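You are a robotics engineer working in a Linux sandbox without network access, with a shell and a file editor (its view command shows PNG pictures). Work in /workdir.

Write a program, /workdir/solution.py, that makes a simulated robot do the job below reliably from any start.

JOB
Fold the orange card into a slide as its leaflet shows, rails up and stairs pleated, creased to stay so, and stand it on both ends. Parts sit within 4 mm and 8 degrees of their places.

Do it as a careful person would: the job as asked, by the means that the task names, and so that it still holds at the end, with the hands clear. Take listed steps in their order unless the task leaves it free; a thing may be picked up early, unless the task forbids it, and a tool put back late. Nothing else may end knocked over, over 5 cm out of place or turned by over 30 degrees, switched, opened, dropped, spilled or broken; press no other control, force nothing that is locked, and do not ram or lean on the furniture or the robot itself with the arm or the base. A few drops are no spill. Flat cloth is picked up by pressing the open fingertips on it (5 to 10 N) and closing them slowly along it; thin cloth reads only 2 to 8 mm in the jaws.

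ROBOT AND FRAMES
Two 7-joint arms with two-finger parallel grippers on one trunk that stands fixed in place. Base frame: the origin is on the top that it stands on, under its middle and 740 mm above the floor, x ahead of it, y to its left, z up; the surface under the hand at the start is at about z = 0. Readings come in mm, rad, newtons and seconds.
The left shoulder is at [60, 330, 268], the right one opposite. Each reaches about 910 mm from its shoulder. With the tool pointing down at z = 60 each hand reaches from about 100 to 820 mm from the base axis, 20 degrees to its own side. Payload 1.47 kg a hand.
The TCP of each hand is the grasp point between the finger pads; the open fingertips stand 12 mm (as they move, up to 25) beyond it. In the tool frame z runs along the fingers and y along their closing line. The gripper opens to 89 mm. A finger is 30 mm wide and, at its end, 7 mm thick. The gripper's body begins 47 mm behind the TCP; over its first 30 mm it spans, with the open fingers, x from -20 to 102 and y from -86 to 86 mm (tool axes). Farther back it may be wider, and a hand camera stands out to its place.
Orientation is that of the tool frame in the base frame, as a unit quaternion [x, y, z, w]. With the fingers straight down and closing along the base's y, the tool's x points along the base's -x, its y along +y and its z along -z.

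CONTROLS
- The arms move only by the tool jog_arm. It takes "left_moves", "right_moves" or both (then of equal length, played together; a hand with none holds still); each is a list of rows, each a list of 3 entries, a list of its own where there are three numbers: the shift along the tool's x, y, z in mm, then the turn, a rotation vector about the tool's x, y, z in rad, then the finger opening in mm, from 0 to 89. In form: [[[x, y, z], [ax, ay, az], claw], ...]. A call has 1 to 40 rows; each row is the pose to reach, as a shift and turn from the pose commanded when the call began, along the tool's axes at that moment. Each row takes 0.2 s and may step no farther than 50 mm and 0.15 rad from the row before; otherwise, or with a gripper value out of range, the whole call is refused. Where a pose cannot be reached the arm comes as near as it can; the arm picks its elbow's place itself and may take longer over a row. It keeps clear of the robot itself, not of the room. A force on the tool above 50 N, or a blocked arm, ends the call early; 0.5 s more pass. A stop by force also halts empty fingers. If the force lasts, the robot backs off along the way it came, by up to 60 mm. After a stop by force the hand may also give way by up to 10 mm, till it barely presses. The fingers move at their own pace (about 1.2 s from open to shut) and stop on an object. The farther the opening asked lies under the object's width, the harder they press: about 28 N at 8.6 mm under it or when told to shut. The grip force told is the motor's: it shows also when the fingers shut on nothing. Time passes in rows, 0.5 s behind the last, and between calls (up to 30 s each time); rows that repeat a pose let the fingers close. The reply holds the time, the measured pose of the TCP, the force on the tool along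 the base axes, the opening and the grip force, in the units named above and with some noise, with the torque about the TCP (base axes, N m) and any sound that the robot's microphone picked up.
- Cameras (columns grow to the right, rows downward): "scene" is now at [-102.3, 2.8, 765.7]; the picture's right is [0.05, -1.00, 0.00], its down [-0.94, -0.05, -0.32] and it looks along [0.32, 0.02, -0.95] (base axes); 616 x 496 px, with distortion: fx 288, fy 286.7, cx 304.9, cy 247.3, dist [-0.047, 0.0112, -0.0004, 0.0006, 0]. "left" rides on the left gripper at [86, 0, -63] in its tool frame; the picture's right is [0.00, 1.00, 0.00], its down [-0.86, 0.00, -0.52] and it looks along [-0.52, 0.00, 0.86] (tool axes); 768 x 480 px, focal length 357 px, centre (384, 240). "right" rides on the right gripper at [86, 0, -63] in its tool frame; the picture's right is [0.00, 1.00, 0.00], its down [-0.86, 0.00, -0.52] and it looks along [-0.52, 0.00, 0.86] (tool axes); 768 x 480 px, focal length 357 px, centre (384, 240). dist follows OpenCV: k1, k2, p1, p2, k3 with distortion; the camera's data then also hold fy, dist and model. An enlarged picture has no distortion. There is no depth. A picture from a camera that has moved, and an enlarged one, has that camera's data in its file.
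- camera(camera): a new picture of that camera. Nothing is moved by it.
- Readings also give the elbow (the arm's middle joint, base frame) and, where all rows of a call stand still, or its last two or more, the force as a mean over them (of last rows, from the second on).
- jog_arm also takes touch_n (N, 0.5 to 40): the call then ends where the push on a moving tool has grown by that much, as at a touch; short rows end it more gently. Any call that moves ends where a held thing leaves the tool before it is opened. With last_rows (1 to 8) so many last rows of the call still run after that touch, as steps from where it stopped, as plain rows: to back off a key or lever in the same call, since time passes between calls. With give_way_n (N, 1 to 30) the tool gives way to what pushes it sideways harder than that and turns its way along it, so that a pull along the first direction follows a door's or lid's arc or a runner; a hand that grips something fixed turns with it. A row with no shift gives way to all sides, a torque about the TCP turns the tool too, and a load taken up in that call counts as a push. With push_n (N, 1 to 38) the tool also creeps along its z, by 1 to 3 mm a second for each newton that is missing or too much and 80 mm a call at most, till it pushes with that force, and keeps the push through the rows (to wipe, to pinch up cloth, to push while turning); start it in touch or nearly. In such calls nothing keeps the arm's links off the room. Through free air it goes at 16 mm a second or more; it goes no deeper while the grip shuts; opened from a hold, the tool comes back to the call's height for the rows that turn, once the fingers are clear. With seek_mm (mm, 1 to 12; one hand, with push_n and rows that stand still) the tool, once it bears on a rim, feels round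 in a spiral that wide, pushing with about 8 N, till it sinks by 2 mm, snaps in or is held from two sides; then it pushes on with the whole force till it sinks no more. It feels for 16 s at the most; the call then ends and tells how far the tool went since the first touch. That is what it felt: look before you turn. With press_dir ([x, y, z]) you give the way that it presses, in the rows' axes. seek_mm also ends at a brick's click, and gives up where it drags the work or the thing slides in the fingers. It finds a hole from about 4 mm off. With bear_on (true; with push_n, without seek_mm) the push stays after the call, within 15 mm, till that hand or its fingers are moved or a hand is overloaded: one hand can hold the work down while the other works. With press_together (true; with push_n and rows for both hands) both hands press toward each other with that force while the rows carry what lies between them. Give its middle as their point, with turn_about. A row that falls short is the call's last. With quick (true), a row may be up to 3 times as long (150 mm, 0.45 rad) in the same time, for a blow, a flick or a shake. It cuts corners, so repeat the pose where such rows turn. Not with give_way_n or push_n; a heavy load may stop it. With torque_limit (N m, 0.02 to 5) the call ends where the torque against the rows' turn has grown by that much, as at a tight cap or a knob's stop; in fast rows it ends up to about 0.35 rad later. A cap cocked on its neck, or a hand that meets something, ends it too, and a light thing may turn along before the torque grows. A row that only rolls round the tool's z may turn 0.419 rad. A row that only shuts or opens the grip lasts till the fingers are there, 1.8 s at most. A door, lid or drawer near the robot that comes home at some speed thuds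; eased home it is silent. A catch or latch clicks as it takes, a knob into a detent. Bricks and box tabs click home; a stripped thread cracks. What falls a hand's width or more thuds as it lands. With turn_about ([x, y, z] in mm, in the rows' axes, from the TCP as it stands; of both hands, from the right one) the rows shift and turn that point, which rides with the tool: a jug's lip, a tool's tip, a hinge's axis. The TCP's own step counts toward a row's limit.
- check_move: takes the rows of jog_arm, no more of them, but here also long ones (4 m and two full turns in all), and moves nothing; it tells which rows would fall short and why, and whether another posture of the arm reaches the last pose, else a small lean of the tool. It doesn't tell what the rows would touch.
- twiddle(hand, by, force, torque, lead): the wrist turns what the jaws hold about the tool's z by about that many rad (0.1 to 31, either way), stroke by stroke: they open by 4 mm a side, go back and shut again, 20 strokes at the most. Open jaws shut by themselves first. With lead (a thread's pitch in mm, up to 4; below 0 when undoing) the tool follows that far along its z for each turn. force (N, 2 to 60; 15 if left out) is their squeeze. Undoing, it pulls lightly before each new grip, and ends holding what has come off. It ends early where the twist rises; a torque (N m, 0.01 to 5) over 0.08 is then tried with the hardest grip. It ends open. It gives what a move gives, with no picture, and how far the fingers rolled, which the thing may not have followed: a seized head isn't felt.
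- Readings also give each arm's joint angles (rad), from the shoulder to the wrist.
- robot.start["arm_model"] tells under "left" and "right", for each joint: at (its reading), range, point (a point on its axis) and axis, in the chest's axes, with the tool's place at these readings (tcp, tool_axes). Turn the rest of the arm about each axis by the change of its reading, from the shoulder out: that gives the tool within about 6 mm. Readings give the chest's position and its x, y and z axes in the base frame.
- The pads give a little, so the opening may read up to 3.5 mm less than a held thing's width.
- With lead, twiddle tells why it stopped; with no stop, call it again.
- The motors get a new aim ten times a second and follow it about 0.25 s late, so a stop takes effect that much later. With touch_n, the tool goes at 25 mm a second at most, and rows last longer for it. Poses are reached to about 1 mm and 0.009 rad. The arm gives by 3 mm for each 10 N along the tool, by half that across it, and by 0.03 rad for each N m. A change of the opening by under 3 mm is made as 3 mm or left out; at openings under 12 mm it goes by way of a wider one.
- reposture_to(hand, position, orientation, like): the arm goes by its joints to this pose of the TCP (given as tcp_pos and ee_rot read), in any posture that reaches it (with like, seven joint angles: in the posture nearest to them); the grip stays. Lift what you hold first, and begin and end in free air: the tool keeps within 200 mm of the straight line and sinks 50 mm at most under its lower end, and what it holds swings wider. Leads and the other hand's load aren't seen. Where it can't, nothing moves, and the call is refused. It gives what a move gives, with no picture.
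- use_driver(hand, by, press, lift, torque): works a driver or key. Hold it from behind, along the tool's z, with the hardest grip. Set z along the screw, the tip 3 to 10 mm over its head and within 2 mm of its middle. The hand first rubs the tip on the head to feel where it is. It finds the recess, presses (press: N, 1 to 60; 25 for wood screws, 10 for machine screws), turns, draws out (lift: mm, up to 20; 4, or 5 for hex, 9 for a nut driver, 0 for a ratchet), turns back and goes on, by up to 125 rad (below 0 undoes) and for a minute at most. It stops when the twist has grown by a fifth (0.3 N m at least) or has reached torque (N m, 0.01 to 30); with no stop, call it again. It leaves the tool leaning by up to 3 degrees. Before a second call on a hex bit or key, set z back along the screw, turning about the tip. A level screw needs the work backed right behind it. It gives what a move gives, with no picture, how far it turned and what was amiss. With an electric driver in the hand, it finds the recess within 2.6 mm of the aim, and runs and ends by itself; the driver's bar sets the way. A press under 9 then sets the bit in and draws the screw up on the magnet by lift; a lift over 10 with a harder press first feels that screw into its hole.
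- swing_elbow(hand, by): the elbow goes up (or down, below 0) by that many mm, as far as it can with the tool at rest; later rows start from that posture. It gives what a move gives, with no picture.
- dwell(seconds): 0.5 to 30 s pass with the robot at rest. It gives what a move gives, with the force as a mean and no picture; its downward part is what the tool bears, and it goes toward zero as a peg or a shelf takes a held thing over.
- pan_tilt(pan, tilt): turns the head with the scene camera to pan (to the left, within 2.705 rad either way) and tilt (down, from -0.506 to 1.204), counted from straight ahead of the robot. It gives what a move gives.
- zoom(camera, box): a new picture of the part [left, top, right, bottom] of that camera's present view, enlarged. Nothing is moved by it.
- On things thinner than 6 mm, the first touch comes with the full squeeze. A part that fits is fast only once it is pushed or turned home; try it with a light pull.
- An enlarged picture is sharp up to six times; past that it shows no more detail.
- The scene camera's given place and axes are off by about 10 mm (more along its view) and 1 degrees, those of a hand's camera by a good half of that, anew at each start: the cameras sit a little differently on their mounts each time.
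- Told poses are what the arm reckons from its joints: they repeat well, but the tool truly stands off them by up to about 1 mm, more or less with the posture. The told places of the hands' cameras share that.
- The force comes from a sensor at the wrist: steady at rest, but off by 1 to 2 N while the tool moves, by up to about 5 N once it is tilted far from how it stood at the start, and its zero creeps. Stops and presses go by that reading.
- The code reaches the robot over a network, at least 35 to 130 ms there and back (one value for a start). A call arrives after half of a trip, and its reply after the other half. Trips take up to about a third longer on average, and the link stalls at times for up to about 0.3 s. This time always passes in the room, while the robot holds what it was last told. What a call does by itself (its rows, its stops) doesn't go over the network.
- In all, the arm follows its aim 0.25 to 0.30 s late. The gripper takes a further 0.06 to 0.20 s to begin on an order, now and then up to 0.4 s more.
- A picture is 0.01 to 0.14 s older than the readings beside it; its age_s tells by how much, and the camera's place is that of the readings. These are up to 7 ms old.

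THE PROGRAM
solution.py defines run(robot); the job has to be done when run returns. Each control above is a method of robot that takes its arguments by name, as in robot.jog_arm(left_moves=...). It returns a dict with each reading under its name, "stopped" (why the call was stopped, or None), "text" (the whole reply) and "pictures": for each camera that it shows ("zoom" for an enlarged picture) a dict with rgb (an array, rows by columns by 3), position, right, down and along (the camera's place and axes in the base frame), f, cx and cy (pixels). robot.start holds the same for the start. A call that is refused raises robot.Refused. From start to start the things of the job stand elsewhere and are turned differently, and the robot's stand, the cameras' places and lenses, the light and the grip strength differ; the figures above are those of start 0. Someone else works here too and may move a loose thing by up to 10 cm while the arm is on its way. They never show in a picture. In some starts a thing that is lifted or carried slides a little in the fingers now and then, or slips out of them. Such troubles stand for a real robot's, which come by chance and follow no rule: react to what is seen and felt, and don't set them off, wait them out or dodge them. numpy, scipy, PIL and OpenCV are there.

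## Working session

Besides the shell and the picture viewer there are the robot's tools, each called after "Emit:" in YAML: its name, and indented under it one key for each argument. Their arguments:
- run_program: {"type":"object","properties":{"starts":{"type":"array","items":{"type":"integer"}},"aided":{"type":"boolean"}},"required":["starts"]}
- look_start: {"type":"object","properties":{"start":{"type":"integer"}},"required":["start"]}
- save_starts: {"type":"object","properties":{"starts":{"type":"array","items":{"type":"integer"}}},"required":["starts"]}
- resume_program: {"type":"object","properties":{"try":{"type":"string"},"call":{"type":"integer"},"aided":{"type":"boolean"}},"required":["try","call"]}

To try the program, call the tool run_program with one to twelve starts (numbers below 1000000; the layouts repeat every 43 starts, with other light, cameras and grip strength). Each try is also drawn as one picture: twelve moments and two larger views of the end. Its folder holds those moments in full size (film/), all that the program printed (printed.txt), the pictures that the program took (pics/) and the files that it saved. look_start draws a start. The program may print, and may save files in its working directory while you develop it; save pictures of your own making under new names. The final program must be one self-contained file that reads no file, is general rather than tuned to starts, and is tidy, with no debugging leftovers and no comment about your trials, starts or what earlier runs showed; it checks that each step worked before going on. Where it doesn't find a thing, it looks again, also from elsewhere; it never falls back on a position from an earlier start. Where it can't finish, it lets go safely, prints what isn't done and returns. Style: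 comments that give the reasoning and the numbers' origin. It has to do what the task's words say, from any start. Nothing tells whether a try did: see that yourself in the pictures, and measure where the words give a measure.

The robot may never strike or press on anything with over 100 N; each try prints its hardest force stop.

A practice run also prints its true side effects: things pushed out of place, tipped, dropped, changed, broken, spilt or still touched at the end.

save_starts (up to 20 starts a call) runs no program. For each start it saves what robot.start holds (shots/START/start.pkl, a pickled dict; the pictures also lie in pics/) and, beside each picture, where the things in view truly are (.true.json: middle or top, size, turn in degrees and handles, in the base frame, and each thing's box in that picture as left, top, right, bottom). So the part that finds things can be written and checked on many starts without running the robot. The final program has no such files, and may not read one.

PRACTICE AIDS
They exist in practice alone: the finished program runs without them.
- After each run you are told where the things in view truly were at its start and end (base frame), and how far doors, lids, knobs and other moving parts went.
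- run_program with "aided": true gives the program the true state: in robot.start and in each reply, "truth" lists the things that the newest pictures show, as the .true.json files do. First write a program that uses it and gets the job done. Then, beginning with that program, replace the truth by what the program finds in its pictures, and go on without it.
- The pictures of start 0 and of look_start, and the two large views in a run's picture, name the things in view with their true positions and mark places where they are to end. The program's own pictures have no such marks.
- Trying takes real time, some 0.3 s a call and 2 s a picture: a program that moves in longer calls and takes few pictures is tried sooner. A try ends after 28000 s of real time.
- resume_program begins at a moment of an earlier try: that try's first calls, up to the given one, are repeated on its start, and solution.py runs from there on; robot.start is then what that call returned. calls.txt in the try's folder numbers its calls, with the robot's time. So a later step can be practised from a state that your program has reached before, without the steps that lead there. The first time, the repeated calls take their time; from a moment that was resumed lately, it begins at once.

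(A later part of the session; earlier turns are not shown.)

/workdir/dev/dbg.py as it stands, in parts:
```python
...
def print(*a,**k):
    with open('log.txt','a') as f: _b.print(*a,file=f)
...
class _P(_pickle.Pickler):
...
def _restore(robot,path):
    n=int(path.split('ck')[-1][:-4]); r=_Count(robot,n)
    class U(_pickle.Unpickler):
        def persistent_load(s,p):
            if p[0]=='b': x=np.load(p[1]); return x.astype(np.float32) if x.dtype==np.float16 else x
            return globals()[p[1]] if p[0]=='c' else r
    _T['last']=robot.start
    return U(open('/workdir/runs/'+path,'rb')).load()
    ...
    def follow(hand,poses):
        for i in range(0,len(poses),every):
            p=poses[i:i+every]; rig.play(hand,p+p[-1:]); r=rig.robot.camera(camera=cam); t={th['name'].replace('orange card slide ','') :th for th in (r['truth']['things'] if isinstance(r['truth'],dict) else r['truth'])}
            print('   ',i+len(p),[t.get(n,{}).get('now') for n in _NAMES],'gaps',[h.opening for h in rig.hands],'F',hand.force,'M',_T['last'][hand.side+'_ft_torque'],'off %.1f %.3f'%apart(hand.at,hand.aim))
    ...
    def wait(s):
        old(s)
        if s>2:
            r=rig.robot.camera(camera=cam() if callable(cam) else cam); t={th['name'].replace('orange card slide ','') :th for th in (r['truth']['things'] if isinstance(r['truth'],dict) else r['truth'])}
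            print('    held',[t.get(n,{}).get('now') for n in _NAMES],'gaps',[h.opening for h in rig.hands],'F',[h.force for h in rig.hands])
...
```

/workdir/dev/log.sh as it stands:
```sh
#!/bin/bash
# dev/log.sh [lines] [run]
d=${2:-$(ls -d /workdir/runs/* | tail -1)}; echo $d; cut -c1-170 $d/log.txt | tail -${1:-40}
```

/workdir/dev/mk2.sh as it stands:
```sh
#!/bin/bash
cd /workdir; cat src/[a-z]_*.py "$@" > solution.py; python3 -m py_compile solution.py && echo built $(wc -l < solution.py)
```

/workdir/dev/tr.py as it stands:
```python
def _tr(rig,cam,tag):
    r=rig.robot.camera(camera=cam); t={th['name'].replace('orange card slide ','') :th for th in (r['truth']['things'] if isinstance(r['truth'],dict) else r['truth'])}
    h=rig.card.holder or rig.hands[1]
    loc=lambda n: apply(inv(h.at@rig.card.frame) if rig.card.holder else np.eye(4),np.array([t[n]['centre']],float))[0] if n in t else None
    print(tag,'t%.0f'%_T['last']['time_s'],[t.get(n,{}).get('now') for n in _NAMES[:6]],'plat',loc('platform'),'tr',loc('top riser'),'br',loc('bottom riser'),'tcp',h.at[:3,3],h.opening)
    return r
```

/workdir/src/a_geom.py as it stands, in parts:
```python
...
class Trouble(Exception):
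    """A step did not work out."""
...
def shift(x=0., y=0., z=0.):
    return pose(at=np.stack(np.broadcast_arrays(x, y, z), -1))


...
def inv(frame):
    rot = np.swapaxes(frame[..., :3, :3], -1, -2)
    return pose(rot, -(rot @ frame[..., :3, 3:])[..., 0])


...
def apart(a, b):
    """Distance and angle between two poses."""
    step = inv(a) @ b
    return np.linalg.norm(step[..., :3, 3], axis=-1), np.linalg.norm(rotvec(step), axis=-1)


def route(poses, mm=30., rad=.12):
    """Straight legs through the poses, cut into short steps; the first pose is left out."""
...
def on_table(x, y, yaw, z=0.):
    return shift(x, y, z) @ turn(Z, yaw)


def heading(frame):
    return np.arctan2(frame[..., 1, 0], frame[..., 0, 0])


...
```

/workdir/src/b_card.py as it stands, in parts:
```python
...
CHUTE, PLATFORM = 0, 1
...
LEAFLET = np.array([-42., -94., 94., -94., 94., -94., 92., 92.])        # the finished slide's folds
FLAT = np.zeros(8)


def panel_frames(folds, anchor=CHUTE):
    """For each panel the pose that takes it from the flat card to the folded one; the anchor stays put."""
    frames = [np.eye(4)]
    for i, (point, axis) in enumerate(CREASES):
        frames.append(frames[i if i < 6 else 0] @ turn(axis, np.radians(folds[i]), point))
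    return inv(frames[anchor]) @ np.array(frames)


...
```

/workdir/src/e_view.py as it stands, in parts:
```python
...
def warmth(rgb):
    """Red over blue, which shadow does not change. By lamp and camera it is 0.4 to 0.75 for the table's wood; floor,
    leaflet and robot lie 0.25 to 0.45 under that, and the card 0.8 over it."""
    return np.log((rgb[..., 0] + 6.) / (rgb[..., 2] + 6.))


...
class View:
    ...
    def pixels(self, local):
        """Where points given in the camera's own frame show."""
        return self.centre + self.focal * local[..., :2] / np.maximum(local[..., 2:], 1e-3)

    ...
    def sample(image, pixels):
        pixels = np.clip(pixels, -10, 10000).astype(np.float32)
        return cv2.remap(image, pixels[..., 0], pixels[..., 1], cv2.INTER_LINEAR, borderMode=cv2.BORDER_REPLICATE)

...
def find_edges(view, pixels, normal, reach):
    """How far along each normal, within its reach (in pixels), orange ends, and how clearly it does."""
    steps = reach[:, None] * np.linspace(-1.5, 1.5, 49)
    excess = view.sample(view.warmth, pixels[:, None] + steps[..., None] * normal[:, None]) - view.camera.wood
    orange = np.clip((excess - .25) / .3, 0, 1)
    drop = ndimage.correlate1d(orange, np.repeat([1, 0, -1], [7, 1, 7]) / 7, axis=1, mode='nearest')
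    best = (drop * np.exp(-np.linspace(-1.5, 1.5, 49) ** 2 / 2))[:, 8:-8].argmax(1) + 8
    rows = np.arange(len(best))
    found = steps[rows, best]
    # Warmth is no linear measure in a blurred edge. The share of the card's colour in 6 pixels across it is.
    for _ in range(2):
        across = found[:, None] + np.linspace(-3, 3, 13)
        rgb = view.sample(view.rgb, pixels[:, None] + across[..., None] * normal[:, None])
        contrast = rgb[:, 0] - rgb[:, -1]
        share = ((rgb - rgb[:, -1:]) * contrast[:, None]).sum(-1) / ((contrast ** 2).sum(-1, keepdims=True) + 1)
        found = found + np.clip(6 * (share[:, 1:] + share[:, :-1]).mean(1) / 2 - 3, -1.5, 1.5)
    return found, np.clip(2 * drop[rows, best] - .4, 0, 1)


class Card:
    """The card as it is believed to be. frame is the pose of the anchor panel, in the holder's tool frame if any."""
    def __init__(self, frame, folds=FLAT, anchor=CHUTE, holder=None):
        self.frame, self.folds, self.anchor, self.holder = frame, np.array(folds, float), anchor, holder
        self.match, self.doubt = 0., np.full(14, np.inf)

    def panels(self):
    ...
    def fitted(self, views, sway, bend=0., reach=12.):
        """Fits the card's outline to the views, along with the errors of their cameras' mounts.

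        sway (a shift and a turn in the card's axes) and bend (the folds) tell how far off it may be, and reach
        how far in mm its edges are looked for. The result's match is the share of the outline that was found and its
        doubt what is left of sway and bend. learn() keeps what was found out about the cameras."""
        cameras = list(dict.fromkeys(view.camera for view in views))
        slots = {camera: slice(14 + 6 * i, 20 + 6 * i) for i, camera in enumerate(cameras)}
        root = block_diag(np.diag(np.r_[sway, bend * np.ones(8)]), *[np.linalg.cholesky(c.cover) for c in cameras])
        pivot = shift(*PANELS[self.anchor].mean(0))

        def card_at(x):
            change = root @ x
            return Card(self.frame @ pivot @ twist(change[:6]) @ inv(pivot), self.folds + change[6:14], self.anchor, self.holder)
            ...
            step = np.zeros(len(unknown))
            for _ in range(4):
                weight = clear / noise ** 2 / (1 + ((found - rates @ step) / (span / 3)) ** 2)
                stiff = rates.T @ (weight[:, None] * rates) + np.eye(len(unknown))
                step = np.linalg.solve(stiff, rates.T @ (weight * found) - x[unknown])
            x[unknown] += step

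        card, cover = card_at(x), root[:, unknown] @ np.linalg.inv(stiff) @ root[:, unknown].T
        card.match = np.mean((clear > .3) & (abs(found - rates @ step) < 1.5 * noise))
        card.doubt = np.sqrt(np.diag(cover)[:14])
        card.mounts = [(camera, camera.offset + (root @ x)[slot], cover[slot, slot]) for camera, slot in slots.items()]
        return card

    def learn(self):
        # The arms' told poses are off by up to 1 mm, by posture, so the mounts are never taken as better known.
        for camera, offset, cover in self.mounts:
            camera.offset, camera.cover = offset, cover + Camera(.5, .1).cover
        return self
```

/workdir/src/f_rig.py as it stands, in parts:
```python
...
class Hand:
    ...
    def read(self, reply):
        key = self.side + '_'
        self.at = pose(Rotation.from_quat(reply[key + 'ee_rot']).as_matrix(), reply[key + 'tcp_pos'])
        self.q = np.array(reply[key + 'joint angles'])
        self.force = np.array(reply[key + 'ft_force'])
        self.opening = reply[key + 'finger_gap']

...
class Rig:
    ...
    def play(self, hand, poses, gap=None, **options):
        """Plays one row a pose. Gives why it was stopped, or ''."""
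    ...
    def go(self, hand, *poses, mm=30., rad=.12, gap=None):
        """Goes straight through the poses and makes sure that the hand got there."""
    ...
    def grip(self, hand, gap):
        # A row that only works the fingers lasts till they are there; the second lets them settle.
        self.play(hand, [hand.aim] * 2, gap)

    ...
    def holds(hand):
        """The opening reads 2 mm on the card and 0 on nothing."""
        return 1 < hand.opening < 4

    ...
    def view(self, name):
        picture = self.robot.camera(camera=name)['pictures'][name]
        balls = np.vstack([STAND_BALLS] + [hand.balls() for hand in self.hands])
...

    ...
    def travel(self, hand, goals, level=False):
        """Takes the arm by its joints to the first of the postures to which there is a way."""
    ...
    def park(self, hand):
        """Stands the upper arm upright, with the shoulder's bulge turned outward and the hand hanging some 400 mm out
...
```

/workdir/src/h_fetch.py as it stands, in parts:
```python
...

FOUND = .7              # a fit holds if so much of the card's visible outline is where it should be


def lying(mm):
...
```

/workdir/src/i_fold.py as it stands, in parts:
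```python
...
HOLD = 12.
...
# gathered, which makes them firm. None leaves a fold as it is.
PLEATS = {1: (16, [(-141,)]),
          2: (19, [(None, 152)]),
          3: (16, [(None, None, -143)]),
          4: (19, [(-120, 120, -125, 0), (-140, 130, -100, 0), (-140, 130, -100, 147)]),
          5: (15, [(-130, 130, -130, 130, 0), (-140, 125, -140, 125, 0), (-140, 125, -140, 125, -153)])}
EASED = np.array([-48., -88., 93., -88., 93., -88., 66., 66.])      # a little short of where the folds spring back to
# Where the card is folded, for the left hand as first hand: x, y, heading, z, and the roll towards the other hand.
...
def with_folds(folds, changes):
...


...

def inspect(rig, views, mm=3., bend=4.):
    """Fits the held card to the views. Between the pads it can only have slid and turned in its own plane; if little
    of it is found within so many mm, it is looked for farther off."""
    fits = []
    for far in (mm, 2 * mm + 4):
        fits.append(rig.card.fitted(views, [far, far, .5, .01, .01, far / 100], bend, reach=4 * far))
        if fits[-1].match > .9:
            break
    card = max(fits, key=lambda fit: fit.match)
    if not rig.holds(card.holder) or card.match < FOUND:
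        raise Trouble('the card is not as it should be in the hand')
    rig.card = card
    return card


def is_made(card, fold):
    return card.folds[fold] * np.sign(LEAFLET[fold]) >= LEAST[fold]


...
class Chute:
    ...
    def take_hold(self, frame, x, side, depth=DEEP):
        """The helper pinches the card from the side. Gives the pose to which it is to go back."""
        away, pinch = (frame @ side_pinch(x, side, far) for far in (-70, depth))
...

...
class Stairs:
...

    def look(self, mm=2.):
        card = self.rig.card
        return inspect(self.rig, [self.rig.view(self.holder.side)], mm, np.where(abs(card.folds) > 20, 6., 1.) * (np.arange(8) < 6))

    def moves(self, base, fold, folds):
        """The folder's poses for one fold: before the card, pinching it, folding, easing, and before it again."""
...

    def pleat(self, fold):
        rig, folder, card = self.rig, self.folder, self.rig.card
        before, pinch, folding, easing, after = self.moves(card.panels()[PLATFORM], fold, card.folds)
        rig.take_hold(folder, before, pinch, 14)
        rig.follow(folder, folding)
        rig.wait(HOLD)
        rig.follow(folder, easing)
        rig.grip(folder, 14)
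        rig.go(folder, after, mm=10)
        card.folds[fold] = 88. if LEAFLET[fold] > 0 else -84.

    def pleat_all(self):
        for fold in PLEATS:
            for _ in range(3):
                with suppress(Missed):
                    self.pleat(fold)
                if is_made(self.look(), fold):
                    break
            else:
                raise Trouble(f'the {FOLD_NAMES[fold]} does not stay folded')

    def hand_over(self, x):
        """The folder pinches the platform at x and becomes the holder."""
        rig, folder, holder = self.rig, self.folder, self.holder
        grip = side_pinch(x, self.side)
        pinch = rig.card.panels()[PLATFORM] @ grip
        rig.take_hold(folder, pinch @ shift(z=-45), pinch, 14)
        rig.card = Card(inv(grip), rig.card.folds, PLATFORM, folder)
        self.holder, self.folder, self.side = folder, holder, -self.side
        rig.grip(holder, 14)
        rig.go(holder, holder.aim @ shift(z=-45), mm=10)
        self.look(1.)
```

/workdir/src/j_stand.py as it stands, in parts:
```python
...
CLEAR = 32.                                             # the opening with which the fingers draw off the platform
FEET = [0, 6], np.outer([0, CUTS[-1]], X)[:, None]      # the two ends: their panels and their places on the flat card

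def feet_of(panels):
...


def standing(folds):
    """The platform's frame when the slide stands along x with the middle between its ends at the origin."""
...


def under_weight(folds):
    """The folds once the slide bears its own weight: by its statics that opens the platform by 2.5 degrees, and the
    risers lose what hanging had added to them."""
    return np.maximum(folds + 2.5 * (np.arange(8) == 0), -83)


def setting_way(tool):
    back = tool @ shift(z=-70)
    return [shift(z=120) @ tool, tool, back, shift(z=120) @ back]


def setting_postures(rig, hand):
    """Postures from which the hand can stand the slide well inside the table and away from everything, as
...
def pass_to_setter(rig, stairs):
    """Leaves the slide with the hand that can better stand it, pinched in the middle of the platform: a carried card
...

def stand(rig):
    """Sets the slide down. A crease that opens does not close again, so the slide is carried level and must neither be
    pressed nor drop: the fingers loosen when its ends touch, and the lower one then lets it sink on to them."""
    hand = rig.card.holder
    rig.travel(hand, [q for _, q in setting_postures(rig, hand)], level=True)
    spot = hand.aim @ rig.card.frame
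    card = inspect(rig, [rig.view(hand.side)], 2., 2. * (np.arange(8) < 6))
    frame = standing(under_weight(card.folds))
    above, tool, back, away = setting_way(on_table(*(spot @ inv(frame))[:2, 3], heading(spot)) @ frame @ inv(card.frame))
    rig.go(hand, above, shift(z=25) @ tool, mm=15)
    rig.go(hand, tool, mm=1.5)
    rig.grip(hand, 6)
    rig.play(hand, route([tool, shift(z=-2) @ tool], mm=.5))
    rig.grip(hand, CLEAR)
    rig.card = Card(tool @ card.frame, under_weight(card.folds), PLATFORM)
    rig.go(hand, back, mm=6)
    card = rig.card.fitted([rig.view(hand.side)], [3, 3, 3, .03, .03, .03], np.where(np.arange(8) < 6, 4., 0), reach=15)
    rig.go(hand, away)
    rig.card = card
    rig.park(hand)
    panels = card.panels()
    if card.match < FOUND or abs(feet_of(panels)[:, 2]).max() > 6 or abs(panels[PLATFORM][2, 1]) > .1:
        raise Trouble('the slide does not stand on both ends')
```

```bash
cd /workdir; cat dev/statics.py; for s in 19 15 21; do grep -A7 "^> stand" runs/061_start$s/log.txt | cut -c1-150; done
```

```text
exec(open('/workdir/dev/data.py').read())
from scipy.optimize import fsolve
W=np.array([160/28+2*17*143/(28*48),44/28,1,1,1,1,1]); MID=np.array([[ (a+b)/2,0,0] for a,b in zip(CUTS,CUTS[1:])])
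def state(f,mu):
    P=standing(f)@panel_frames(f,PLATFORM); c=apply(P[:7],MID[:,None])[:,0]; ft=feet_of(P)
    Vs=(W*(c[:,0]-ft[0,0])).sum()/(ft[1,0]-ft[0,0]); Vc=W.sum()-Vs; H=mu*min(Vs,Vc)
    M=[]
    for i in range(6):
        h=apply(P[i],np.array([[CUTS[i+1],0,0]]))[0]
        # moment of everything past the hinge, + lifts the far end (towards the printed face)
        M.append(Vs*(ft[1,0]-h[0])-H*h[2]-(W[i+1:]*(c[i+1:,0]-h[0])).sum())
    return np.array(M)/52,np.degrees(np.arcsin(P[1][2,0])),apply(P[1],MID[1:2])[0,2],Vs,Vc
for mu in (.43,):
  for p,v in ((-43.5,89),(-43.5,87),(-40,87),(-46,87),(-49,87)):
    f=np.array([p,-83,v,-83,v,-83.5,90,90.]); print(mu,p,v,*state(f,mu))
> stand [] t693 call 334
 fit34 t717 n1 match 1.00 moved [-2.3 -1.5  0.1] [0.  0.1 0.2] chute err [-1.  -1.3 -0.8] end err [ 0.1 -0.8 -0.8]
     folds [-42.3 -85.9  86.6 -83.1  85.8 -82.8  89.6  82. ] true [-42.4, -85.0, 85.9, -84.0, 86.9, -83.4, 88.0, 85.5]
 fit35 t732 n1 match 0.99 moved [-0.7  0.4 -0.5] [-0.6  0.3  0. ] chute err [ 0.4 -0.2 -0.8] end err [ 0.4 -0.2 -1.3]
     folds [-39.5 -82.   85.3 -81.8  85.7 -82.8  89.6  82. ] true [-40.0, -82.1, 85.9, -82.7, 86.9, -83.4, 88.0, 85.5]
DONE 746.6
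> stand [] t751 call 364
 fit40 t766 n1 match 0.93 moved [2.1 1.7 0.3] [ 0.   0.1 -0.1] chute err [-1.6  0.7 -0.1] end err [-0.   0.1 -0.3]
     folds [-47.9 -84.4  87.9 -82.8  85.6 -82.5  82.7  87.9] true [-47.5, -84.8, 88.0, -83.9, 87.4, -83.4, 81.8, 84.2]
 fit41 t781 n1 match 0.91 moved [ 2.4 -1.  -1.5] [ 0.   0.3 -0.1] chute err [-0.1  0.3  0.2] end err [ 0.3  0.1 -0.2]
     folds [-44.1 -80.3  87.3 -82.3  86.8 -82.8  82.7  87.9] true [-43.6, -81.6, 88.0, -82.3, 87.4, -83.4, 81.8, 84.2]
DONE 787.6
> stand [] t742 call 342
   refused reposture_to it found no way there; nothing moved
 fit34 t755 n1 match 1.00 moved [0.6 0.1 0.3] [ 0.   0.2 -0. ] chute err [ 0.4  0.  -0.7] end err [-0.  -0.5 -0.7]
     folds [-48.6 -84.2  85.5 -82.7  87.  -82.8  86.9  87.5] true [-48.1, -84.7, 85.9, -84.0, 88.5, -83.4, 87.1, 84.4]
 fit35 t769 n1 match 0.99 moved [-4.2  1.7 -5.9] [ 0.1 -0.2  2.1] chute err [ 0.9  0.2 -0.7] end err [-0.  -0.4 -0.8]
     folds [-44.1 -80.7  86.1 -82.3  87.1 -82.5  86.9  87.5] true [-43.8, -81.2, 85.8, -82.3, 88.5, -83.4, 87.1, 84.4]
DONE 773.7
```

```bash
cd /workdir; OMP_NUM_THREADS=1 python dev/statics.py; cat > dev/r4.py <<'E'

@_guard
def run(robot):
    rig,=_restore(robot,'061_start21/ck342.pkl')
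    hand = rig.card.holder; cam=hand.side
    rig.travel(hand, [q for _, q in setting_postures(rig, hand)], level=True)
    spot = hand.aim @ rig.card.frame
    card = inspect(rig, [rig.view(hand.side)], 2., 2. * (np.arange(8) < 6))
    frame = standing(under_weight(card.folds))
    above, tool, back, away = setting_way(on_table(*(spot @ inv(frame))[:2, 3], heading(spot)) @ frame @ inv(card.frame))
    rig.go(hand, above, shift(z=25) @ tool, mm=15)
    for z in (10,6,4,3,2,1,0):
        rig.go(hand, shift(z=z)@tool, mm=1.); _tr(rig,cam,'z%d'%z)
        print('      feet',feet_of(hand.at@card.frame@panel_frames(card.folds,PLATFORM))[:,2])
    rig.grip(hand, 6); _tr(rig,cam,'g6')
    rig.play(hand, route([tool, shift(z=-2) @ tool], mm=.5)); _tr(rig,cam,'-2')
    rig.grip(hand, CLEAR); _tr(rig,cam,'open')
E
dev/mk2.sh dev/dbg.py dev/tr.py dev/r4.py
```

```text
0.43 -43.5 89 [ 2.48  1.15  3.05  0.77  2.39 -1.15] -9.05108062973657 87.04647629052619 7.923027554853576 7.980246254670233
0.43 -43.5 87 [ 2.17  0.76  2.64  0.38  2.08 -1.39] -8.25922852715073 89.16183914009515 7.961276571449673 7.941997238074135
0.43 -40 87 [ 2.66  1.17  2.98  0.68  2.27 -1.25] -6.308679409253964 86.33747555514614 7.927417315649466 7.975856493874343
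0.43 -46 87 [ 1.85  0.5   2.41  0.19  1.95 -1.49] -9.65848144029835 91.12447310710911 7.987330071380664 7.915943738143144
0.43 -49 87 [ 1.46  0.17  2.14 -0.04  1.8  -1.6 ] -11.344848619421981 93.41750220396094 8.020885021541154 7.882388787982654
built 1775
```

Emit:
resume_program:
  try: "061_start21"
  call: 342
  aided: true

```text
start 21: the program ran to its end; ended at 768 s after 26 calls; force stops 0; side effects: none; picture: runs/064_start21/film.png
truly, at the start (base frame, mm): orange card slide middle [162.0, -5.0, 1.0], turned -90.0 degrees; slide leaflet middle [382.0, -90.0, 133.0], turned -71.0 degrees; orange card slide middle riser middle [163.0, -199.0, 1.0], turned to -0.0 degrees (shut -94.0, open 0.0); orange card slide upper tread middle [163.0, -171.0, 1.0], turned to -0.0 degrees (shut 94.0, open 0.0); orange card slide lower tread middle [164.0, -227.0, 1.0], turned to -0.0 degrees (shut 94.0, open 0.0); orange card slide top riser middle [163.0, -143.0, 1.0], turned to -0.0 degrees (shut -94.0, open 0.0); orange card slide bottom riser middle [164.0, -255.0, 1.0], turned to -0.0 degrees (shut -94.0, open 0.0); orange card slide platform middle [163.0, -107.0, 1.0], turned to -0.0 degrees (shut -42.0, open 0.0); orange card slide far rail middle [194.0, -6.0, 1.0], turned to 0.0 degrees (shut 92.0, open 0.0); orange card slide near rail middle [130.0, -6.0, 1.0], turned to 0.0 degrees (shut 92.0, open 0.0)
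truly, at the end (base frame, mm): orange card slide middle [210.0, 394.0, 47.0], turned -88.0 degrees; orange card slide platform middle [212.0, 307.0, 89.0], turned to -44.0 degrees (shut -42.0, open 0.0); orange card slide top riser middle [213.0, 285.0, 71.0], turned to -81.6 degrees (shut -94.0, open 0.0); orange card slide upper tread middle [213.0, 271.0, 56.0], turned to 85.9 degrees (shut 94.0, open 0.0); orange card slide middle riser middle [214.0, 257.0, 41.0], turned to -82.6 degrees (shut -94.0, open 0.0); orange card slide far rail middle [234.0, 399.0, 54.0], turned to 87.1 degrees (shut 92.0, open 0.0); orange card slide lower tread middle [214.0, 242.0, 27.0], turned to 88.5 degrees (shut 94.0, open 0.0); orange card slide near rail middle [185.0, 397.0, 54.0], turned to 84.4 degrees (shut 92.0, open 0.0); orange card slide bottom riser middle [215.0, 226.0, 14.0], turned to -83.4 degrees (shut -94.0, open 0.0); water chute middle [438.0, -617.0, 48.0], turned -90.0 degrees; slide leaflet middle [382.0, -90.0, 133.0], turned -71.0 degrees; beaded lane line middle [375.0, -625.0, 23.0], turned -90.0 degrees; wooden parts holder middle [410.0, -625.0, 44.0], turned -90.0 degrees
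truly, parts that move: orange card slide middle riser turns from -94 (shut) to 0 (open) degrees: -0 at the start, -140 to 0.3 on the way, -82.6 at the end; orange card slide upper tread turns from 94 (shut) to 0 (open) degrees: -0 at the start, -1.6 to 149.7 on the way, 85.9 at the end; orange card slide lower tread turns from 94 (shut) to 0 (open) degrees: -0 at the start, -0.1 to 150.2 on the way, 88.5 at the end; orange card slide top riser turns from -94 (shut) to 0 (open) degrees: -0 at the start, -139.4 to 0.7 on the way, -81.6 at the end; orange card slide bottom riser turns from -94 (shut) to 0 (open) degrees: -0 at the start, -140 to 0.2 on the way, -83.4 at the end; orange card slide platform turns from -42 (shut) to 0 (open) degrees: -0 at the start, -79.3 to 0.1 on the way, -44 at the end; orange card slide far rail turns from 92 (shut) to 0 (open) degrees: 0 at the start, -0.1 to 146.1 on the way, 87.1 at the end; orange card slide near rail turns from 92 (shut) to 0 (open) degrees: 0 at the start, -0.6 to 142.6 on the way, 84.4 at the end
```

```bash
cd /workdir; dev/log.sh 40
```

```text
/workdir/runs/064_start21
 fit1 t750 n1 match 0.99 moved [1.6 0.1 0.4] [ 0.   0.2 -0.3] chute err [ 0.5  0.9 -0.1] end err [ 0.2  0.1 -0.7]
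     folds [-48.  -84.6  85.5 -82.5  87.1 -82.6  86.9  87.5] true [-47.5, -84.8, 85.9, -84.1, 88.5, -83.4, 87.1, 84.4]
z10 t756 [-47.5, -84.8, 85.9, -84.1, 88.5, -83.4] plat [182.7   0.3   0.9] tr [206.3  -0.2 -13.5] br [269.2  -0.4 -65.3] tcp [246.3 312.2 102. ] 1.9
      feet [4.2 8.1]
z6 t758 [-47.5, -84.8, 85.9, -84.1, 88.5, -83.4] plat [182.8   0.5   0.6] tr [205.4   0.  -14. ] br [269.3  -0.2 -65.6] tcp [246.1 312.2  98.3] 1.9
      feet [0.5 4.4]
z4 t759 [-46.7, -84.8, 85.9, -84.1, 88.5, -83.4] plat [182.5  -0.5   0.8] tr [205.1   0.  -13.8] br [269.1  -0.2 -65.4] tcp [247.1 312.   96.1] 1.9
      feet [-1.7  2.2]
z3 t760 [-46.3, -84.8, 85.9, -84.1, 88.5, -83.4] plat [182.7  -0.6   0.7] tr [205.3  -0.1 -13.9] br [269.2  -0.3 -65.5] tcp [247.2 312.1  95.2] 1.9
      feet [-2.6  1.3]
z2 t761 [-45.6, -84.8, 85.9, -84.1, 88.5, -83.4] plat [182.7  -0.4   0.8] tr [205.3   0.1 -13.8] br [269.3  -0.1 -65.4] tcp [247.  312.2  94.1] 1.9
      feet [-3.7  0.2]
z1 t762 [-45.3, -84.8, 85.9, -84.1, 88.5, -83.4] plat [182.8  -0.5   0.7] tr [205.4   0.  -13.9] br [269.3  -0.2 -65.5] tcp [247.1 312.2  93.2] 1.9
      feet [-4.6 -0.7]
z0 t763 [-44.9, -84.0, 85.9, -83.8, 88.5, -83.4] plat [182.6  -0.6   0.8] tr [206.2  -0.1 -13.7] br [270.   -0.3 -64.3] tcp [247.2 312.1  92.1] 1.9
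      feet [-5.7 -1.8]
g6 t765 [-44.0, -81.7, 85.9, -82.6, 88.5, -83.4] plat [184.1  -0.7  -1.9] tr [208.5  -0.1 -15.2] br [275.9   1.5 -63.2] tcp [247.2 312.1  92. ] 5.9
-2 t766 [-44.0, -81.6, 85.9, -82.6, 88.5, -83.4] plat [184.    0.4   0.2] tr [208.6   0.9 -14.1] br [275.8   1.6 -61.1] tcp [247.1 312.3  89.9] 5.9
open t768 [-44.0, -81.6, 85.9, -82.6, 88.5, -83.4] plat [183.9   0.8   0.3] tr [208.4   1.3 -14. ] br [275.7   2.  -61. ] tcp [246.7 312.2  89.8] 32.1
```

```bash
cd /workdir; python - <<'E'
s=open('dev/r4.py').read()
s=s[:s.index("    for z in (10")]+'''    for z in (0,-.5,-1,-1.3):
        rig.go(hand, shift(z=z)@tool, mm=1.); _tr(rig,cam,'z%.1f'%z)
    rig.grip(hand, 6); _tr(rig,cam,'g6')
    rig.grip(hand, CLEAR); _tr(rig,cam,'open')
'''
open('dev/r4.py','w').write(s)
E
dev/mk2.sh dev/dbg.py dev/tr.py dev/r4.py
```

```text
built 1773
```

Emit:
resume_program:
  try: "061_start21"
  call: 342
  aided: true

```text
start 21: the program ran to its end; ended at 766 s after 18 calls; force stops 0; side effects: none; picture: runs/065_start21/film.png
truly, at the start (base frame, mm): orange card slide middle [162.0, -5.0, 1.0], turned -90.0 degrees; slide leaflet middle [382.0, -90.0, 133.0], turned -71.0 degrees; orange card slide middle riser middle [163.0, -199.0, 1.0], turned to -0.0 degrees (shut -94.0, open 0.0); orange card slide upper tread middle [163.0, -171.0, 1.0], turned to -0.0 degrees (shut 94.0, open 0.0); orange card slide lower tread middle [164.0, -227.0, 1.0], turned to -0.0 degrees (shut 94.0, open 0.0); orange card slide top riser middle [163.0, -143.0, 1.0], turned to -0.0 degrees (shut -94.0, open 0.0); orange card slide bottom riser middle [164.0, -255.0, 1.0], turned to -0.0 degrees (shut -94.0, open 0.0); orange card slide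 platform middle [163.0, -107.0, 1.0], turned to -0.0 degrees (shut -42.0, open 0.0); orange card slide far rail middle [194.0, -6.0, 1.0], turned to 0.0 degrees (shut 92.0, open 0.0); orange card slide near rail middle [130.0, -6.0, 1.0], turned to 0.0 degrees (shut 92.0, open 0.0)
truly, at the end (base frame, mm): orange card slide middle [208.0, 394.0, 47.0], turned -88.0 degrees; orange card slide platform middle [210.0, 307.0, 90.0], turned to -44.2 degrees (shut -42.0, open 0.0); orange card slide top riser middle [211.0, 286.0, 72.0], turned to -82.5 degrees (shut -94.0, open 0.0); orange card slide upper tread middle [211.0, 272.0, 57.0], turned to 86.0 degrees (shut 94.0, open 0.0); orange card slide middle riser middle [212.0, 258.0, 42.0], turned to -83.2 degrees (shut -94.0, open 0.0); orange card slide far rail middle [232.0, 399.0, 54.0], turned to 87.1 degrees (shut 92.0, open 0.0); orange card slide lower tread middle [212.0, 244.0, 28.0], turned to 88.5 degrees (shut 94.0, open 0.0); orange card slide near rail middle [183.0, 398.0, 54.0], turned to 84.4 degrees (shut 92.0, open 0.0); orange card slide bottom riser middle [213.0, 228.0, 14.0], turned to -83.4 degrees (shut -94.0, open 0.0); water chute middle [438.0, -617.0, 48.0], turned -90.0 degrees; slide leaflet middle [382.0, -90.0, 133.0], turned -71.0 degrees; beaded lane line middle [375.0, -625.0, 23.0], turned -90.0 degrees; wooden parts holder middle [410.0, -625.0, 44.0], turned -90.0 degrees
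truly, parts that move: orange card slide middle riser turns from -94 (shut) to 0 (open) degrees: -0 at the start, -84.4 to -0 on the way, -83.2 at the end; orange card slide upper tread turns from 94 (shut) to 0 (open) degrees: -0 at the start, -0 to 86.6 on the way, 86 at the end; orange card slide lower tread turns from 94 (shut) to 0 (open) degrees: -0 at the start, -0 to 88.7 on the way, 88.5 at the end; orange card slide top riser turns from -94 (shut) to 0 (open) degrees: -0 at the start, -85.8 to -0 on the way, -82.5 at the end; orange card slide bottom riser turns from -94 (shut) to 0 (open) degrees: -0 at the start, -83.5 to -0 on the way, -83.4 at the end; orange card slide platform turns from -42 (shut) to 0 (open) degrees: -0 at the start, -48.2 to -0 on the way, -44.2 at the end; orange card slide far rail turns from 92 (shut) to 0 (open) degrees: 0 at the start, 0 to 87.1 on the way, 87.1 at the end; orange card slide near rail turns from 92 (shut) to 0 (open) degrees: 0 at the start, 0 to 84.4 on the way, 84.4 at the end
```

```bash
cd /workdir; dev/log.sh 40
```

```text
/workdir/runs/065_start21
 fit1 t751 n1 match 1.00 moved [1.2 0.4 0.5] [-0.1  0.2 -0.3] chute err [ 0.6  0.9 -0.4] end err [ 0.6  0.2 -1.2]
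     folds [-48.2 -84.7  85.6 -82.5  87.1 -82.6  86.9  87.5] true [-47.5, -84.8, 86.0, -84.1, 88.5, -83.4, 87.1, 84.4]
z0.0 t760 [-45.2, -84.6, 86.0, -84.0, 88.5, -83.4] plat [183.5  -0.7   0.3] tr [206.   -0.1 -13.3] br [270.   -0.4 -64.8] tcp [246.  311.6  92.7] 1.9
z-0.5 t761 [-44.7, -83.7, 86.0, -83.7, 88.5, -83.4] plat [183.5  -0.6   0.3] tr [206.9  -0.1 -13.1] br [271.8   0.7 -63.5] tcp [245.9 311.6  91.7] 1.9
z-1.0 t762 [-44.7, -83.7, 86.0, -83.7, 88.5, -83.4] plat [183.5  -0.6   0.3] tr [206.9  -0.1 -13.1] br [271.8   0.7 -63.5] tcp [245.9 311.6  91.7] 1.9
z-1.3 t763 [-44.3, -82.9, 86.0, -83.3, 88.5, -83.4] plat [183.4  -0.8   0.3] tr [206.8  -0.3 -13.2] br [272.5   0.5 -62.3] tcp [246.1 311.5  90.7] 1.9
g6 t764 [-44.2, -82.5, 86.0, -83.2, 88.5, -83.4] plat [183.4  -0.8   0.4] tr [207.   -0.3 -14. ] br [273.5   0.4 -62.1] tcp [246.1 311.5  90.6] 5.9
open t766 [-44.2, -82.5, 86.0, -83.2, 88.5, -83.4] plat [183.4  -0.8   0.4] tr [207.   -0.3 -14. ] br [273.5   0.4 -62.1] tcp [246.1 311.5  90.6] 32.1
```

```bash
cd /workdir; python - <<'E'
s=open('dev/r4.py').read()
s=s[:s.index("    for z in (0,")]+'''    rig.go(hand, shift(z=3.5)@tool, mm=1.); _tr(rig,cam,'z')
    rig.grip(hand, 6); _tr(rig,cam,'g6')
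    for z in (2.5,1.5,.5,-.5,-1.5):
        rig.go(hand, shift(z=z)@tool, mm=.25); _tr(rig,cam,'z%.1f'%z)
    rig.grip(hand, CLEAR); _tr(rig,cam,'open')
'''
open('dev/r4.py','w').write(s)
E
dev/mk2.sh dev/dbg.py dev/tr.py dev/r4.py
```

```text
built 1774
```

Emit:
resume_program:
  try: "061_start21"
  call: 342
  aided: true

```text
start 21: the program ran to its end; ended at 769 s after 22 calls; force stops 0; side effects: none; picture: runs/066_start21/film.png
truly, at the start (base frame, mm): orange card slide middle [162.0, -5.0, 1.0], turned -90.0 degrees; slide leaflet middle [382.0, -90.0, 133.0], turned -71.0 degrees; orange card slide middle riser middle [163.0, -199.0, 1.0], turned to -0.0 degrees (shut -94.0, open 0.0); orange card slide upper tread middle [163.0, -171.0, 1.0], turned to -0.0 degrees (shut 94.0, open 0.0); orange card slide lower tread middle [164.0, -227.0, 1.0], turned to -0.0 degrees (shut 94.0, open 0.0); orange card slide top riser middle [163.0, -143.0, 1.0], turned to -0.0 degrees (shut -94.0, open 0.0); orange card slide bottom riser middle [164.0, -255.0, 1.0], turned to -0.0 degrees (shut -94.0, open 0.0); orange card slide platform middle [163.0, -107.0, 1.0], turned to -0.0 degrees (shut -42.0, open 0.0); orange card slide far rail middle [194.0, -6.0, 1.0], turned to 0.0 degrees (shut 92.0, open 0.0); orange card slide near rail middle [130.0, -6.0, 1.0], turned to 0.0 degrees (shut 92.0, open 0.0)
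truly, at the end (base frame, mm): orange card slide middle [213.0, 392.0, 46.0], turned -86.0 degrees; orange card slide platform middle [218.0, 305.0, 88.0], turned to -43.4 degrees (shut -42.0, open 0.0); orange card slide top riser middle [220.0, 283.0, 70.0], turned to -81.0 degrees (shut -94.0, open 0.0); orange card slide upper tread middle [221.0, 269.0, 55.0], turned to 86.0 degrees (shut 94.0, open 0.0); orange card slide middle riser middle [222.0, 254.0, 40.0], turned to -82.1 degrees (shut -94.0, open 0.0); orange card slide far rail middle [237.0, 398.0, 54.0], turned to 87.1 degrees (shut 92.0, open 0.0); orange card slide lower tread middle [223.0, 239.0, 27.0], turned to 88.5 degrees (shut 94.0, open 0.0); orange card slide near rail middle [188.0, 394.0, 53.0], turned to 84.4 degrees (shut 92.0, open 0.0); orange card slide bottom riser middle [224.0, 223.0, 14.0], turned to -83.4 degrees (shut -94.0, open 0.0); water chute middle [438.0, -617.0, 48.0], turned -90.0 degrees; slide leaflet middle [382.0, -90.0, 133.0], turned -71.0 degrees; beaded lane line middle [375.0, -625.0, 23.0], turned -90.0 degrees; wooden parts holder middle [410.0, -625.0, 44.0], turned -90.0 degrees
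truly, parts that move: orange card slide middle riser turns from -94 (shut) to 0 (open) degrees: -0 at the start, -84.4 to -0 on the way, -82.1 at the end; orange card slide upper tread turns from 94 (shut) to 0 (open) degrees: -0 at the start, -0 to 86.6 on the way, 86 at the end; orange card slide lower tread turns from 94 (shut) to 0 (open) degrees: -0 at the start, -0 to 88.7 on the way, 88.5 at the end; orange card slide top riser turns from -94 (shut) to 0 (open) degrees: -0 at the start, -85.8 to -0 on the way, -81 at the end; orange card slide bottom riser turns from -94 (shut) to 0 (open) degrees: -0 at the start, -83.5 to -0 on the way, -83.4 at the end; orange card slide platform turns from -42 (shut) to 0 (open) degrees: -0 at the start, -48.2 to -0 on the way, -43.4 at the end; orange card slide far rail turns from 92 (shut) to 0 (open) degrees: 0 at the start, 0 to 87.1 on the way, 87.1 at the end; orange card slide near rail turns from 92 (shut) to 0 (open) degrees: 0 at the start, 0 to 84.4 on the way, 84.4 at the end
```

```bash
cd /workdir; dev/log.sh 40
```

```text
/workdir/runs/066_start21
 fit1 t750 n1 match 0.99 moved [1.4 0.6 0.5] [-0.1  0.2 -0.4] chute err [ 0.5  0.1 -0.5] end err [-0.4  0.5 -0.9]
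     folds [-48.1 -84.6  85.5 -82.4  87.2 -82.7  86.9  87.5] true [-47.5, -84.8, 86.0, -84.1, 88.5, -83.4, 87.1, 84.4]
z t757 [-46.8, -84.8, 86.0, -84.1, 88.5, -83.4] plat [182.4   0.2  -0. ] tr [205.9  -0.3 -13.4] br [270.3   0.5 -65.6] tcp [246.3 311.6  95.9] 1.9
g6 t759 [-43.4, -81.2, 86.0, -82.2, 88.5, -83.4] plat [187.    0.1  -3.3] tr [210.6   5.6 -16.6] br [277.3  20.3 -62.4] tcp [246.3 311.6  95.9] 5.9
z2.5 t760 [-43.4, -81.2, 86.0, -82.2, 88.5, -83.4] plat [186.8   3.   -2.1] tr [210.3   6.5 -15.5] br [278.1  17.2 -62.1] tcp [246.4 311.5  94.7] 5.9
z1.5 t762 [-43.4, -81.2, 86.0, -82.2, 88.5, -83.4] plat [185.7   3.2  -2.5] tr [210.2   5.7 -15.7] br [277.9  14.4 -62.3] tcp [246.2 311.4  93.9] 5.9
z0.5 t764 [-43.4, -81.2, 86.0, -82.2, 88.5, -83.4] plat [185.9   4.   -2.5] tr [210.4   5.5 -15.7] br [279.1  12.2 -62.1] tcp [246.4 311.6  92.9] 5.9
z-0.5 t765 [-43.4, -81.1, 86.0, -82.1, 88.5, None] plat [186.9   5.   -2.2] tr [210.4   6.5 -15.6] br None tcp [246.4 311.6  91.8] 5.9
z-1.5 t767 [-43.4, -81.0, 86.0, -82.1, 88.5, None] plat [185.9   7.1  -1.2] tr [210.6   8.6 -15.3] br None tcp [246.3 311.7  90.6] 5.9
open t769 [-43.4, -81.0, 86.0, -82.1, 88.5, None] plat [185.9   7.2  -1.2] tr [210.6   8.7 -15.3] br None tcp [246.2 311.7  90.6] 32.1
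```

```bash
cd /workdir
grep -h "match" runs/059*/log.txt runs/061*/log.txt | awk '{print $5}' | sort -n | awk '{a[NR]=$1} END{print NR; for(i=1;i<=60;i++) printf a[i]" "; print ""; print a[int(NR*.1)],a[int(NR*.25)],a[int(NR*.5)]}'
grep -B3 "match 0\.[5-8]" runs/059*/log.txt runs/061*/log.txt | grep "match 0\.[5-8]\|>" | cut -c1-95 | head -70
```

```text
658
0.51 0.52 0.62 0.62 0.66 0.67 0.76 0.76 0.77 0.77 0.80 0.82 0.89 0.89 0.90 0.91 0.91 0.92 0.92 0.92 0.93 0.93 0.94 0.94 0.94 0.94 0.94 0.94 0.95 0.95 0.95 0.95 0.95 0.95 0.95 0.95 0.95 0.96 0.96 0.96 0.96 0.96 0.96 0.96 0.96 0.96 0.96 0.96 0.97 0.97 0.97 0.97 0.97 0.97 0.97 0.97 0.97 0.97 0.97 0.97 
0.97 0.98 0.99
runs/059_start17/log.txt-> start_rail [1] t247 call 158
runs/059_start17/log.txt-> crease_rail [1] t284 call 171
runs/059_start17/log.txt: fit14 t321 n2 match 0.82 moved [1.9 0.9 0.5] [-0.6  1.  -7.2] chute e
runs/061_start19/log.txt-> crease_rail [-1] t309 call 187
runs/061_start19/log.txt: fit19 t352 n2 match 0.89 moved [ 0.1  0.7 -0.6] [ 0.5 -0.2 -0.3] chut
runs/061_start19/log.txt: fit20 t352 n2 match 0.89 moved [ 0.1  0.5 -0.6] [ 0.5 -0.2 -0.2] chut
runs/061_start22/log.txt-> take ['left', -1] t164 call 110
runs/061_start22/log.txt-> __init__ [<<run_path>.Rig object at 0x7fed5595e120>] t198 call 129
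runs/061_start22/log.txt: fit14 t244 n4 match 0.62 moved [-2.6  0.6 -0.2] [0.2 0.2 4. ] chute e
runs/061_start22/log.txt: fit15 t244 n4 match 0.62 moved [-2.6  0.5 -0.2] [0.2 0.2 4. ] chute e
runs/061_start23/log.txt-> pleat [5] t589 call 287
runs/061_start23/log.txt: fit28 t625 n1 match 0.76 moved [-0.3 -0.4 -0.1] [ 0.1 -0.  -0.1] chut
runs/061_start23/log.txt: fit29 t625 n1 match 0.66 moved [-0.3 -0.3 -0.3] [ 0.1 -0.1 -0.2] chut
runs/061_start23/log.txt-> hand_over [182.0] t625 call 297
runs/061_start23/log.txt: fit30 t635 n1 match 0.76 moved [ 0.5 -0.4  0.2] [-0.1  0.1  0.3] chut
runs/061_start23/log.txt: fit31 t635 n1 match 0.67 moved [ 0.4 -0.4  0.3] [-0.1  0.1  0.5] chut
runs/061_start23/log.txt-> stand [] t644 call 307
runs/061_start23/log.txt: fit32 t657 n1 match 0.77 moved [ 2.6 -0.6  0.5] [-0.3  0.3  0.1] chut
runs/061_start23/log.txt: fit33 t657 n1 match 0.77 moved [ 3.  -0.9  0.5] [-0.3  0.3  0.1] chut
runs/061_start23/log.txt: fit34 t672 n1 match 0.80 moved [ -0.7   0.5 -24. ] [-0.1 -7.2  0.2] c
runs/061_start28/log.txt-> take ['left', -1] t130 call 87
runs/061_start28/log.txt-> __init__ [<<run_path>.Rig object at 0x7f021435e120>] t173 call 112
runs/061_start28/log.txt: fit13 t216 n4 match 0.51 moved [0.9 0.9 0.7] [ 0.   0.5 -0.2] chute e
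runs/061_start28/log.txt: fit14 t216 n4 match 0.52 moved [0.9 0.9 0.7] [ 0.   0.5 -0.2] chute e
```

```bash
cd /workdir; python - <<'E'
def sub(path,old,new,count=1):
    s=open(path).read(); assert old in s,(path,old[:50]); open(path,'w').write(s.replace(old,new,count))
def between(path,a,b,new):
    s=open(path).read(); i=s.index(a); j=s.index(b,i) if b else len(s); open(path,'w').write(s[:i]+new+s[j:])
sub('src/e_view.py','''    excess = view.sample(view.warmth, pixels[:, None] + steps[..., None] * normal[:, None]) - view.camera.wood
''','''    across = pixels[:, None] + steps[..., None] * normal[:, None]
    excess = view.sample(view.warmth, across) - view.camera.wood
    # Close under a lamp the card's red runs into the camera's ceiling, which takes up to 0.5 off its warmth.
    excess += .3 * np.clip((view.sample(view.rgb, across)[..., 0] - 220) / 35, 0, 1)
''')
sub('src/e_view.py','''        self.match, self.doubt = 0., np.full(14, np.inf)
''','''        self.match, self.merit, self.mounts = 0., -np.inf, []
''')
sub('src/e_view.py','''The result's match is the share of the outline that was found and its
        doubt what is left of sway and bend. learn() keeps what was found out about the cameras.''','''The result's match is the share of the outline that was found; its
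        merit also counts how much of it shows, to tell rival shapes apart. learn() keeps the cameras' errors.''')
sub('src/e_view.py','''        card.match = np.mean((clear > .3) & (abs(found - rates @ step) < 1.5 * noise))
        card.doubt = np.sqrt(np.diag(cover)[:14])
''','''        card.match = np.mean((clear > .3) & (abs(found - rates @ step) < 1.5 * noise))
        card.merit = len(found) * (card.match - .6)
''')
sub('src/h_fetch.py','''FOUND = .7              # a fit holds if so much of the card's visible outline is where it should be
''','''FOUND = .7              # a fit holds if so much of the card's visible outline is where it should be
SURE = .88              # and with so much, no panel of the stairs can be amiss
''')
between('src/i_fold.py','def inspect(','def is_made','''def inspect(rig, views, mm=3., bend=4., doubtful=()):
    """Fits the held card to the views. Between the pads it can only have slid and turned in its own plane. If it does
    not fit well within so many mm, it is looked for farther off, and with the doubtful folds half open and flat."""
    held = rig.card
    if not rig.holds(held.holder):
        raise Trouble('the card has left the fingers')

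    def fit(shares, far, bend):
        folds = with_folds(held.folds, {fold: share * held.folds[fold] for fold, share in zip(doubtful, shares)})
        return Card(held.frame, folds, held.anchor, held.holder).fitted(views, [far, far, .5, .01, .01, far / 100], bend, 4 * far)

    fits = [fit((), mm, bend)]
    if fits[0].match < SURE:
        wide = with_folds(bend * np.ones(8), dict.fromkeys(doubtful, 20))
        fits.append(fit((), 2 * mm + 4, bend))
        fits += [fit(shares, 3., wide) for shares in itertools.product((1, .5, 0), repeat=len(doubtful)) if shares]
    card = max(fits, key=lambda rival: rival.merit)
    if card.match < FOUND:
        raise Trouble('the card is not as it should be in the hand')
    rig.card = card
    return card


''')
between('src/i_fold.py','PLEATS = {','EASED =','''PLEATS = {1: (16, [(-141,)]),
          2: (19, [(None, 153)]),
          3: (16, [(None, None, -143)]),
          4: (19, [(-120, 120, -125), (-140, 130, -100), (-140, 130, -100, 148)]),
          5: (15, [(-130, 130, -130, 130), (-140, 125, -140, 125), (-140, 125, -140, 125, -153)])}
''')
sub('src/i_fold.py','''    def look(self, mm=2.):
        card = self.rig.card
        return inspect(self.rig, [self.rig.view(self.holder.side)], mm, np.where(abs(card.folds) > 20, 6., 1.) * (np.arange(8) < 6))
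''','''    def look(self, mm=2., doubtful=()):
        bend = np.where(abs(self.rig.card.folds) > 10, 6., 1.) * ACROSS
        return inspect(self.rig, [self.rig.view(self.holder.side)], mm, bend, doubtful)
''')
sub('src/b_card.py','FLAT = np.zeros(8)\n','FLAT = np.zeros(8)\nACROSS = np.arange(8) < 6                        # the folds that run across the strip\n')
between('src/i_fold.py','    def pleat(self','    def hand_over','''    def pleat(self, fold):
        rig, folder, card = self.rig, self.folder, self.rig.card
        # The fingers reach up to 21 mm past the next crease; they open for what bend it has, and press it flat.
        gap = 14 + 2 * 21 * np.tan(np.radians(self.next_bend(fold)))
        card.folds[fold + 1:fold + 2] *= fold == LAST
        before, pinch, folding, easing, after = self.moves(card.panels()[PLATFORM], fold, card.folds)
        rig.take_hold(folder, before, pinch, gap)
        rig.follow(folder, folding)
        rig.wait(HOLD)
        rig.follow(folder, easing)
        rig.grip(folder, gap)
        rig.go(folder, after, mm=10)
        card.folds[1:fold + 1] = np.where(LEAFLET > 0, 87., -84.)[1:fold + 1]

    def next_bend(self, fold):
        return abs(self.rig.card.folds[fold + 1]) * (fold < LAST)

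    def pleat_all(self):
        """Makes the folds from the top down. Should the card slide in the folder's fingers, folds above can give way;
        those that can still be pinched are made anew, and the last pleat gathers the others again."""
        done = []
        for _ in range(12):
            unmade = [fold for fold in PLEATS if not is_made(self.rig.card, fold)]
            due = [fold for fold in unmade if self.next_bend(fold) < 50 and done.count(fold) < 3]
            if not due and (not unmade or done[-2:] == [LAST, LAST]):
                return
            done.append(fold := min(due, default=LAST))
            with suppress(Missed):
                self.pleat(fold)
            self.look(doubtful=range(max(1, fold - 2), fold + 1))

''')
sub('src/i_fold.py','EASED = np','LAST = max(PLEATS)\nEASED = np')
between('src/j_stand.py','def under_weight','def setting_way','')
sub('src/j_stand.py','''FEET = [0, 6]''','''SAG = np.array([3.4, 2.1, 0, .9, 0, 0, 0, 0])           # measured: so the folds open from hanging to standing
FEET = [0, 6]''')
sub('src/j_stand.py','standing(under_weight(card.folds))','standing(card.folds + SAG)')
between('src/j_stand.py','def stand(rig)',None,'''def lower(rig, hand, tool):
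    """Lowers the slide to about that pose, till its stairs are seen to bear their share.

    A crease that opens does not close again. Each mm too low opens the top riser by 0.8 degrees, and each mm that the
    slide drops from the fingers by half of that. The stairs' foot tells the height far better than the table does."""
    def foot(folds):
        return feet_of(tool @ hanging.frame @ panel_frames(folds, PLATFORM))[1, 2]

    hanging = rig.card
    for z in np.arange(2, -4.1, -.75):
        rig.go(hand, shift(z=z) @ tool, mm=1.5)
        seen = hanging.fitted([rig.view(hand.side)], np.zeros(6), 3 * SAG, reach=6)
        if foot(seen.folds) > foot(hanging.folds + SAG) - .6:       # the arm moves in steps of about 1 mm
            return


def stand(rig):
    """Carries the slide level, as tilting opens its creases, and stands it on the table."""
    hand = rig.card.holder
    rig.travel(hand, [q for _, q in setting_postures(rig, hand)], level=True)
    spot = hand.aim @ rig.card.frame
    spot = on_table(*(spot @ inv(standing(rig.card.folds + SAG)))[:2, 3], heading(spot))
    for height in (120, 20):
        card = inspect(rig, [rig.view(hand.side)], 2., 2. * ACROSS).learn()
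        _, tool, back, away = setting_way(spot @ standing(card.folds + SAG) @ inv(card.frame))
        rig.go(hand, shift(z=20 if height == 120 else 8) @ tool, mm=15)
    lower(rig, hand, tool)
    rig.card = Card(hand.at @ card.frame, card.folds + SAG, PLATFORM)
    rig.grip(hand, 6)
    rig.grip(hand, CLEAR)
    rig.go(hand, back, mm=6)
    card = rig.card.fitted([rig.view(hand.side)], [3, 3, 3, .03, .03, .03], 4. * ACROSS, reach=15)
    rig.go(hand, away)
    rig.card = card
    rig.park(hand)
    panels = card.panels()
    if card.match < FOUND or abs(feet_of(panels)[:, 2]).max() > 6 or abs(panels[PLATFORM][2, 1]) > .1:
        raise Trouble('the slide does not stand on both ends')
''')
E
cat > dev/r4.py <<'E'

@_guard
def run(robot):
    st,fold=_restore(robot,'061_start23/ck287.pkl'); rig=st.rig
    st.pleat_all(); pass_to_setter(rig,st); stand(rig)
E
dev/mk2.sh dev/dbg.py dev/r4.py
```

```text
built 1789
```

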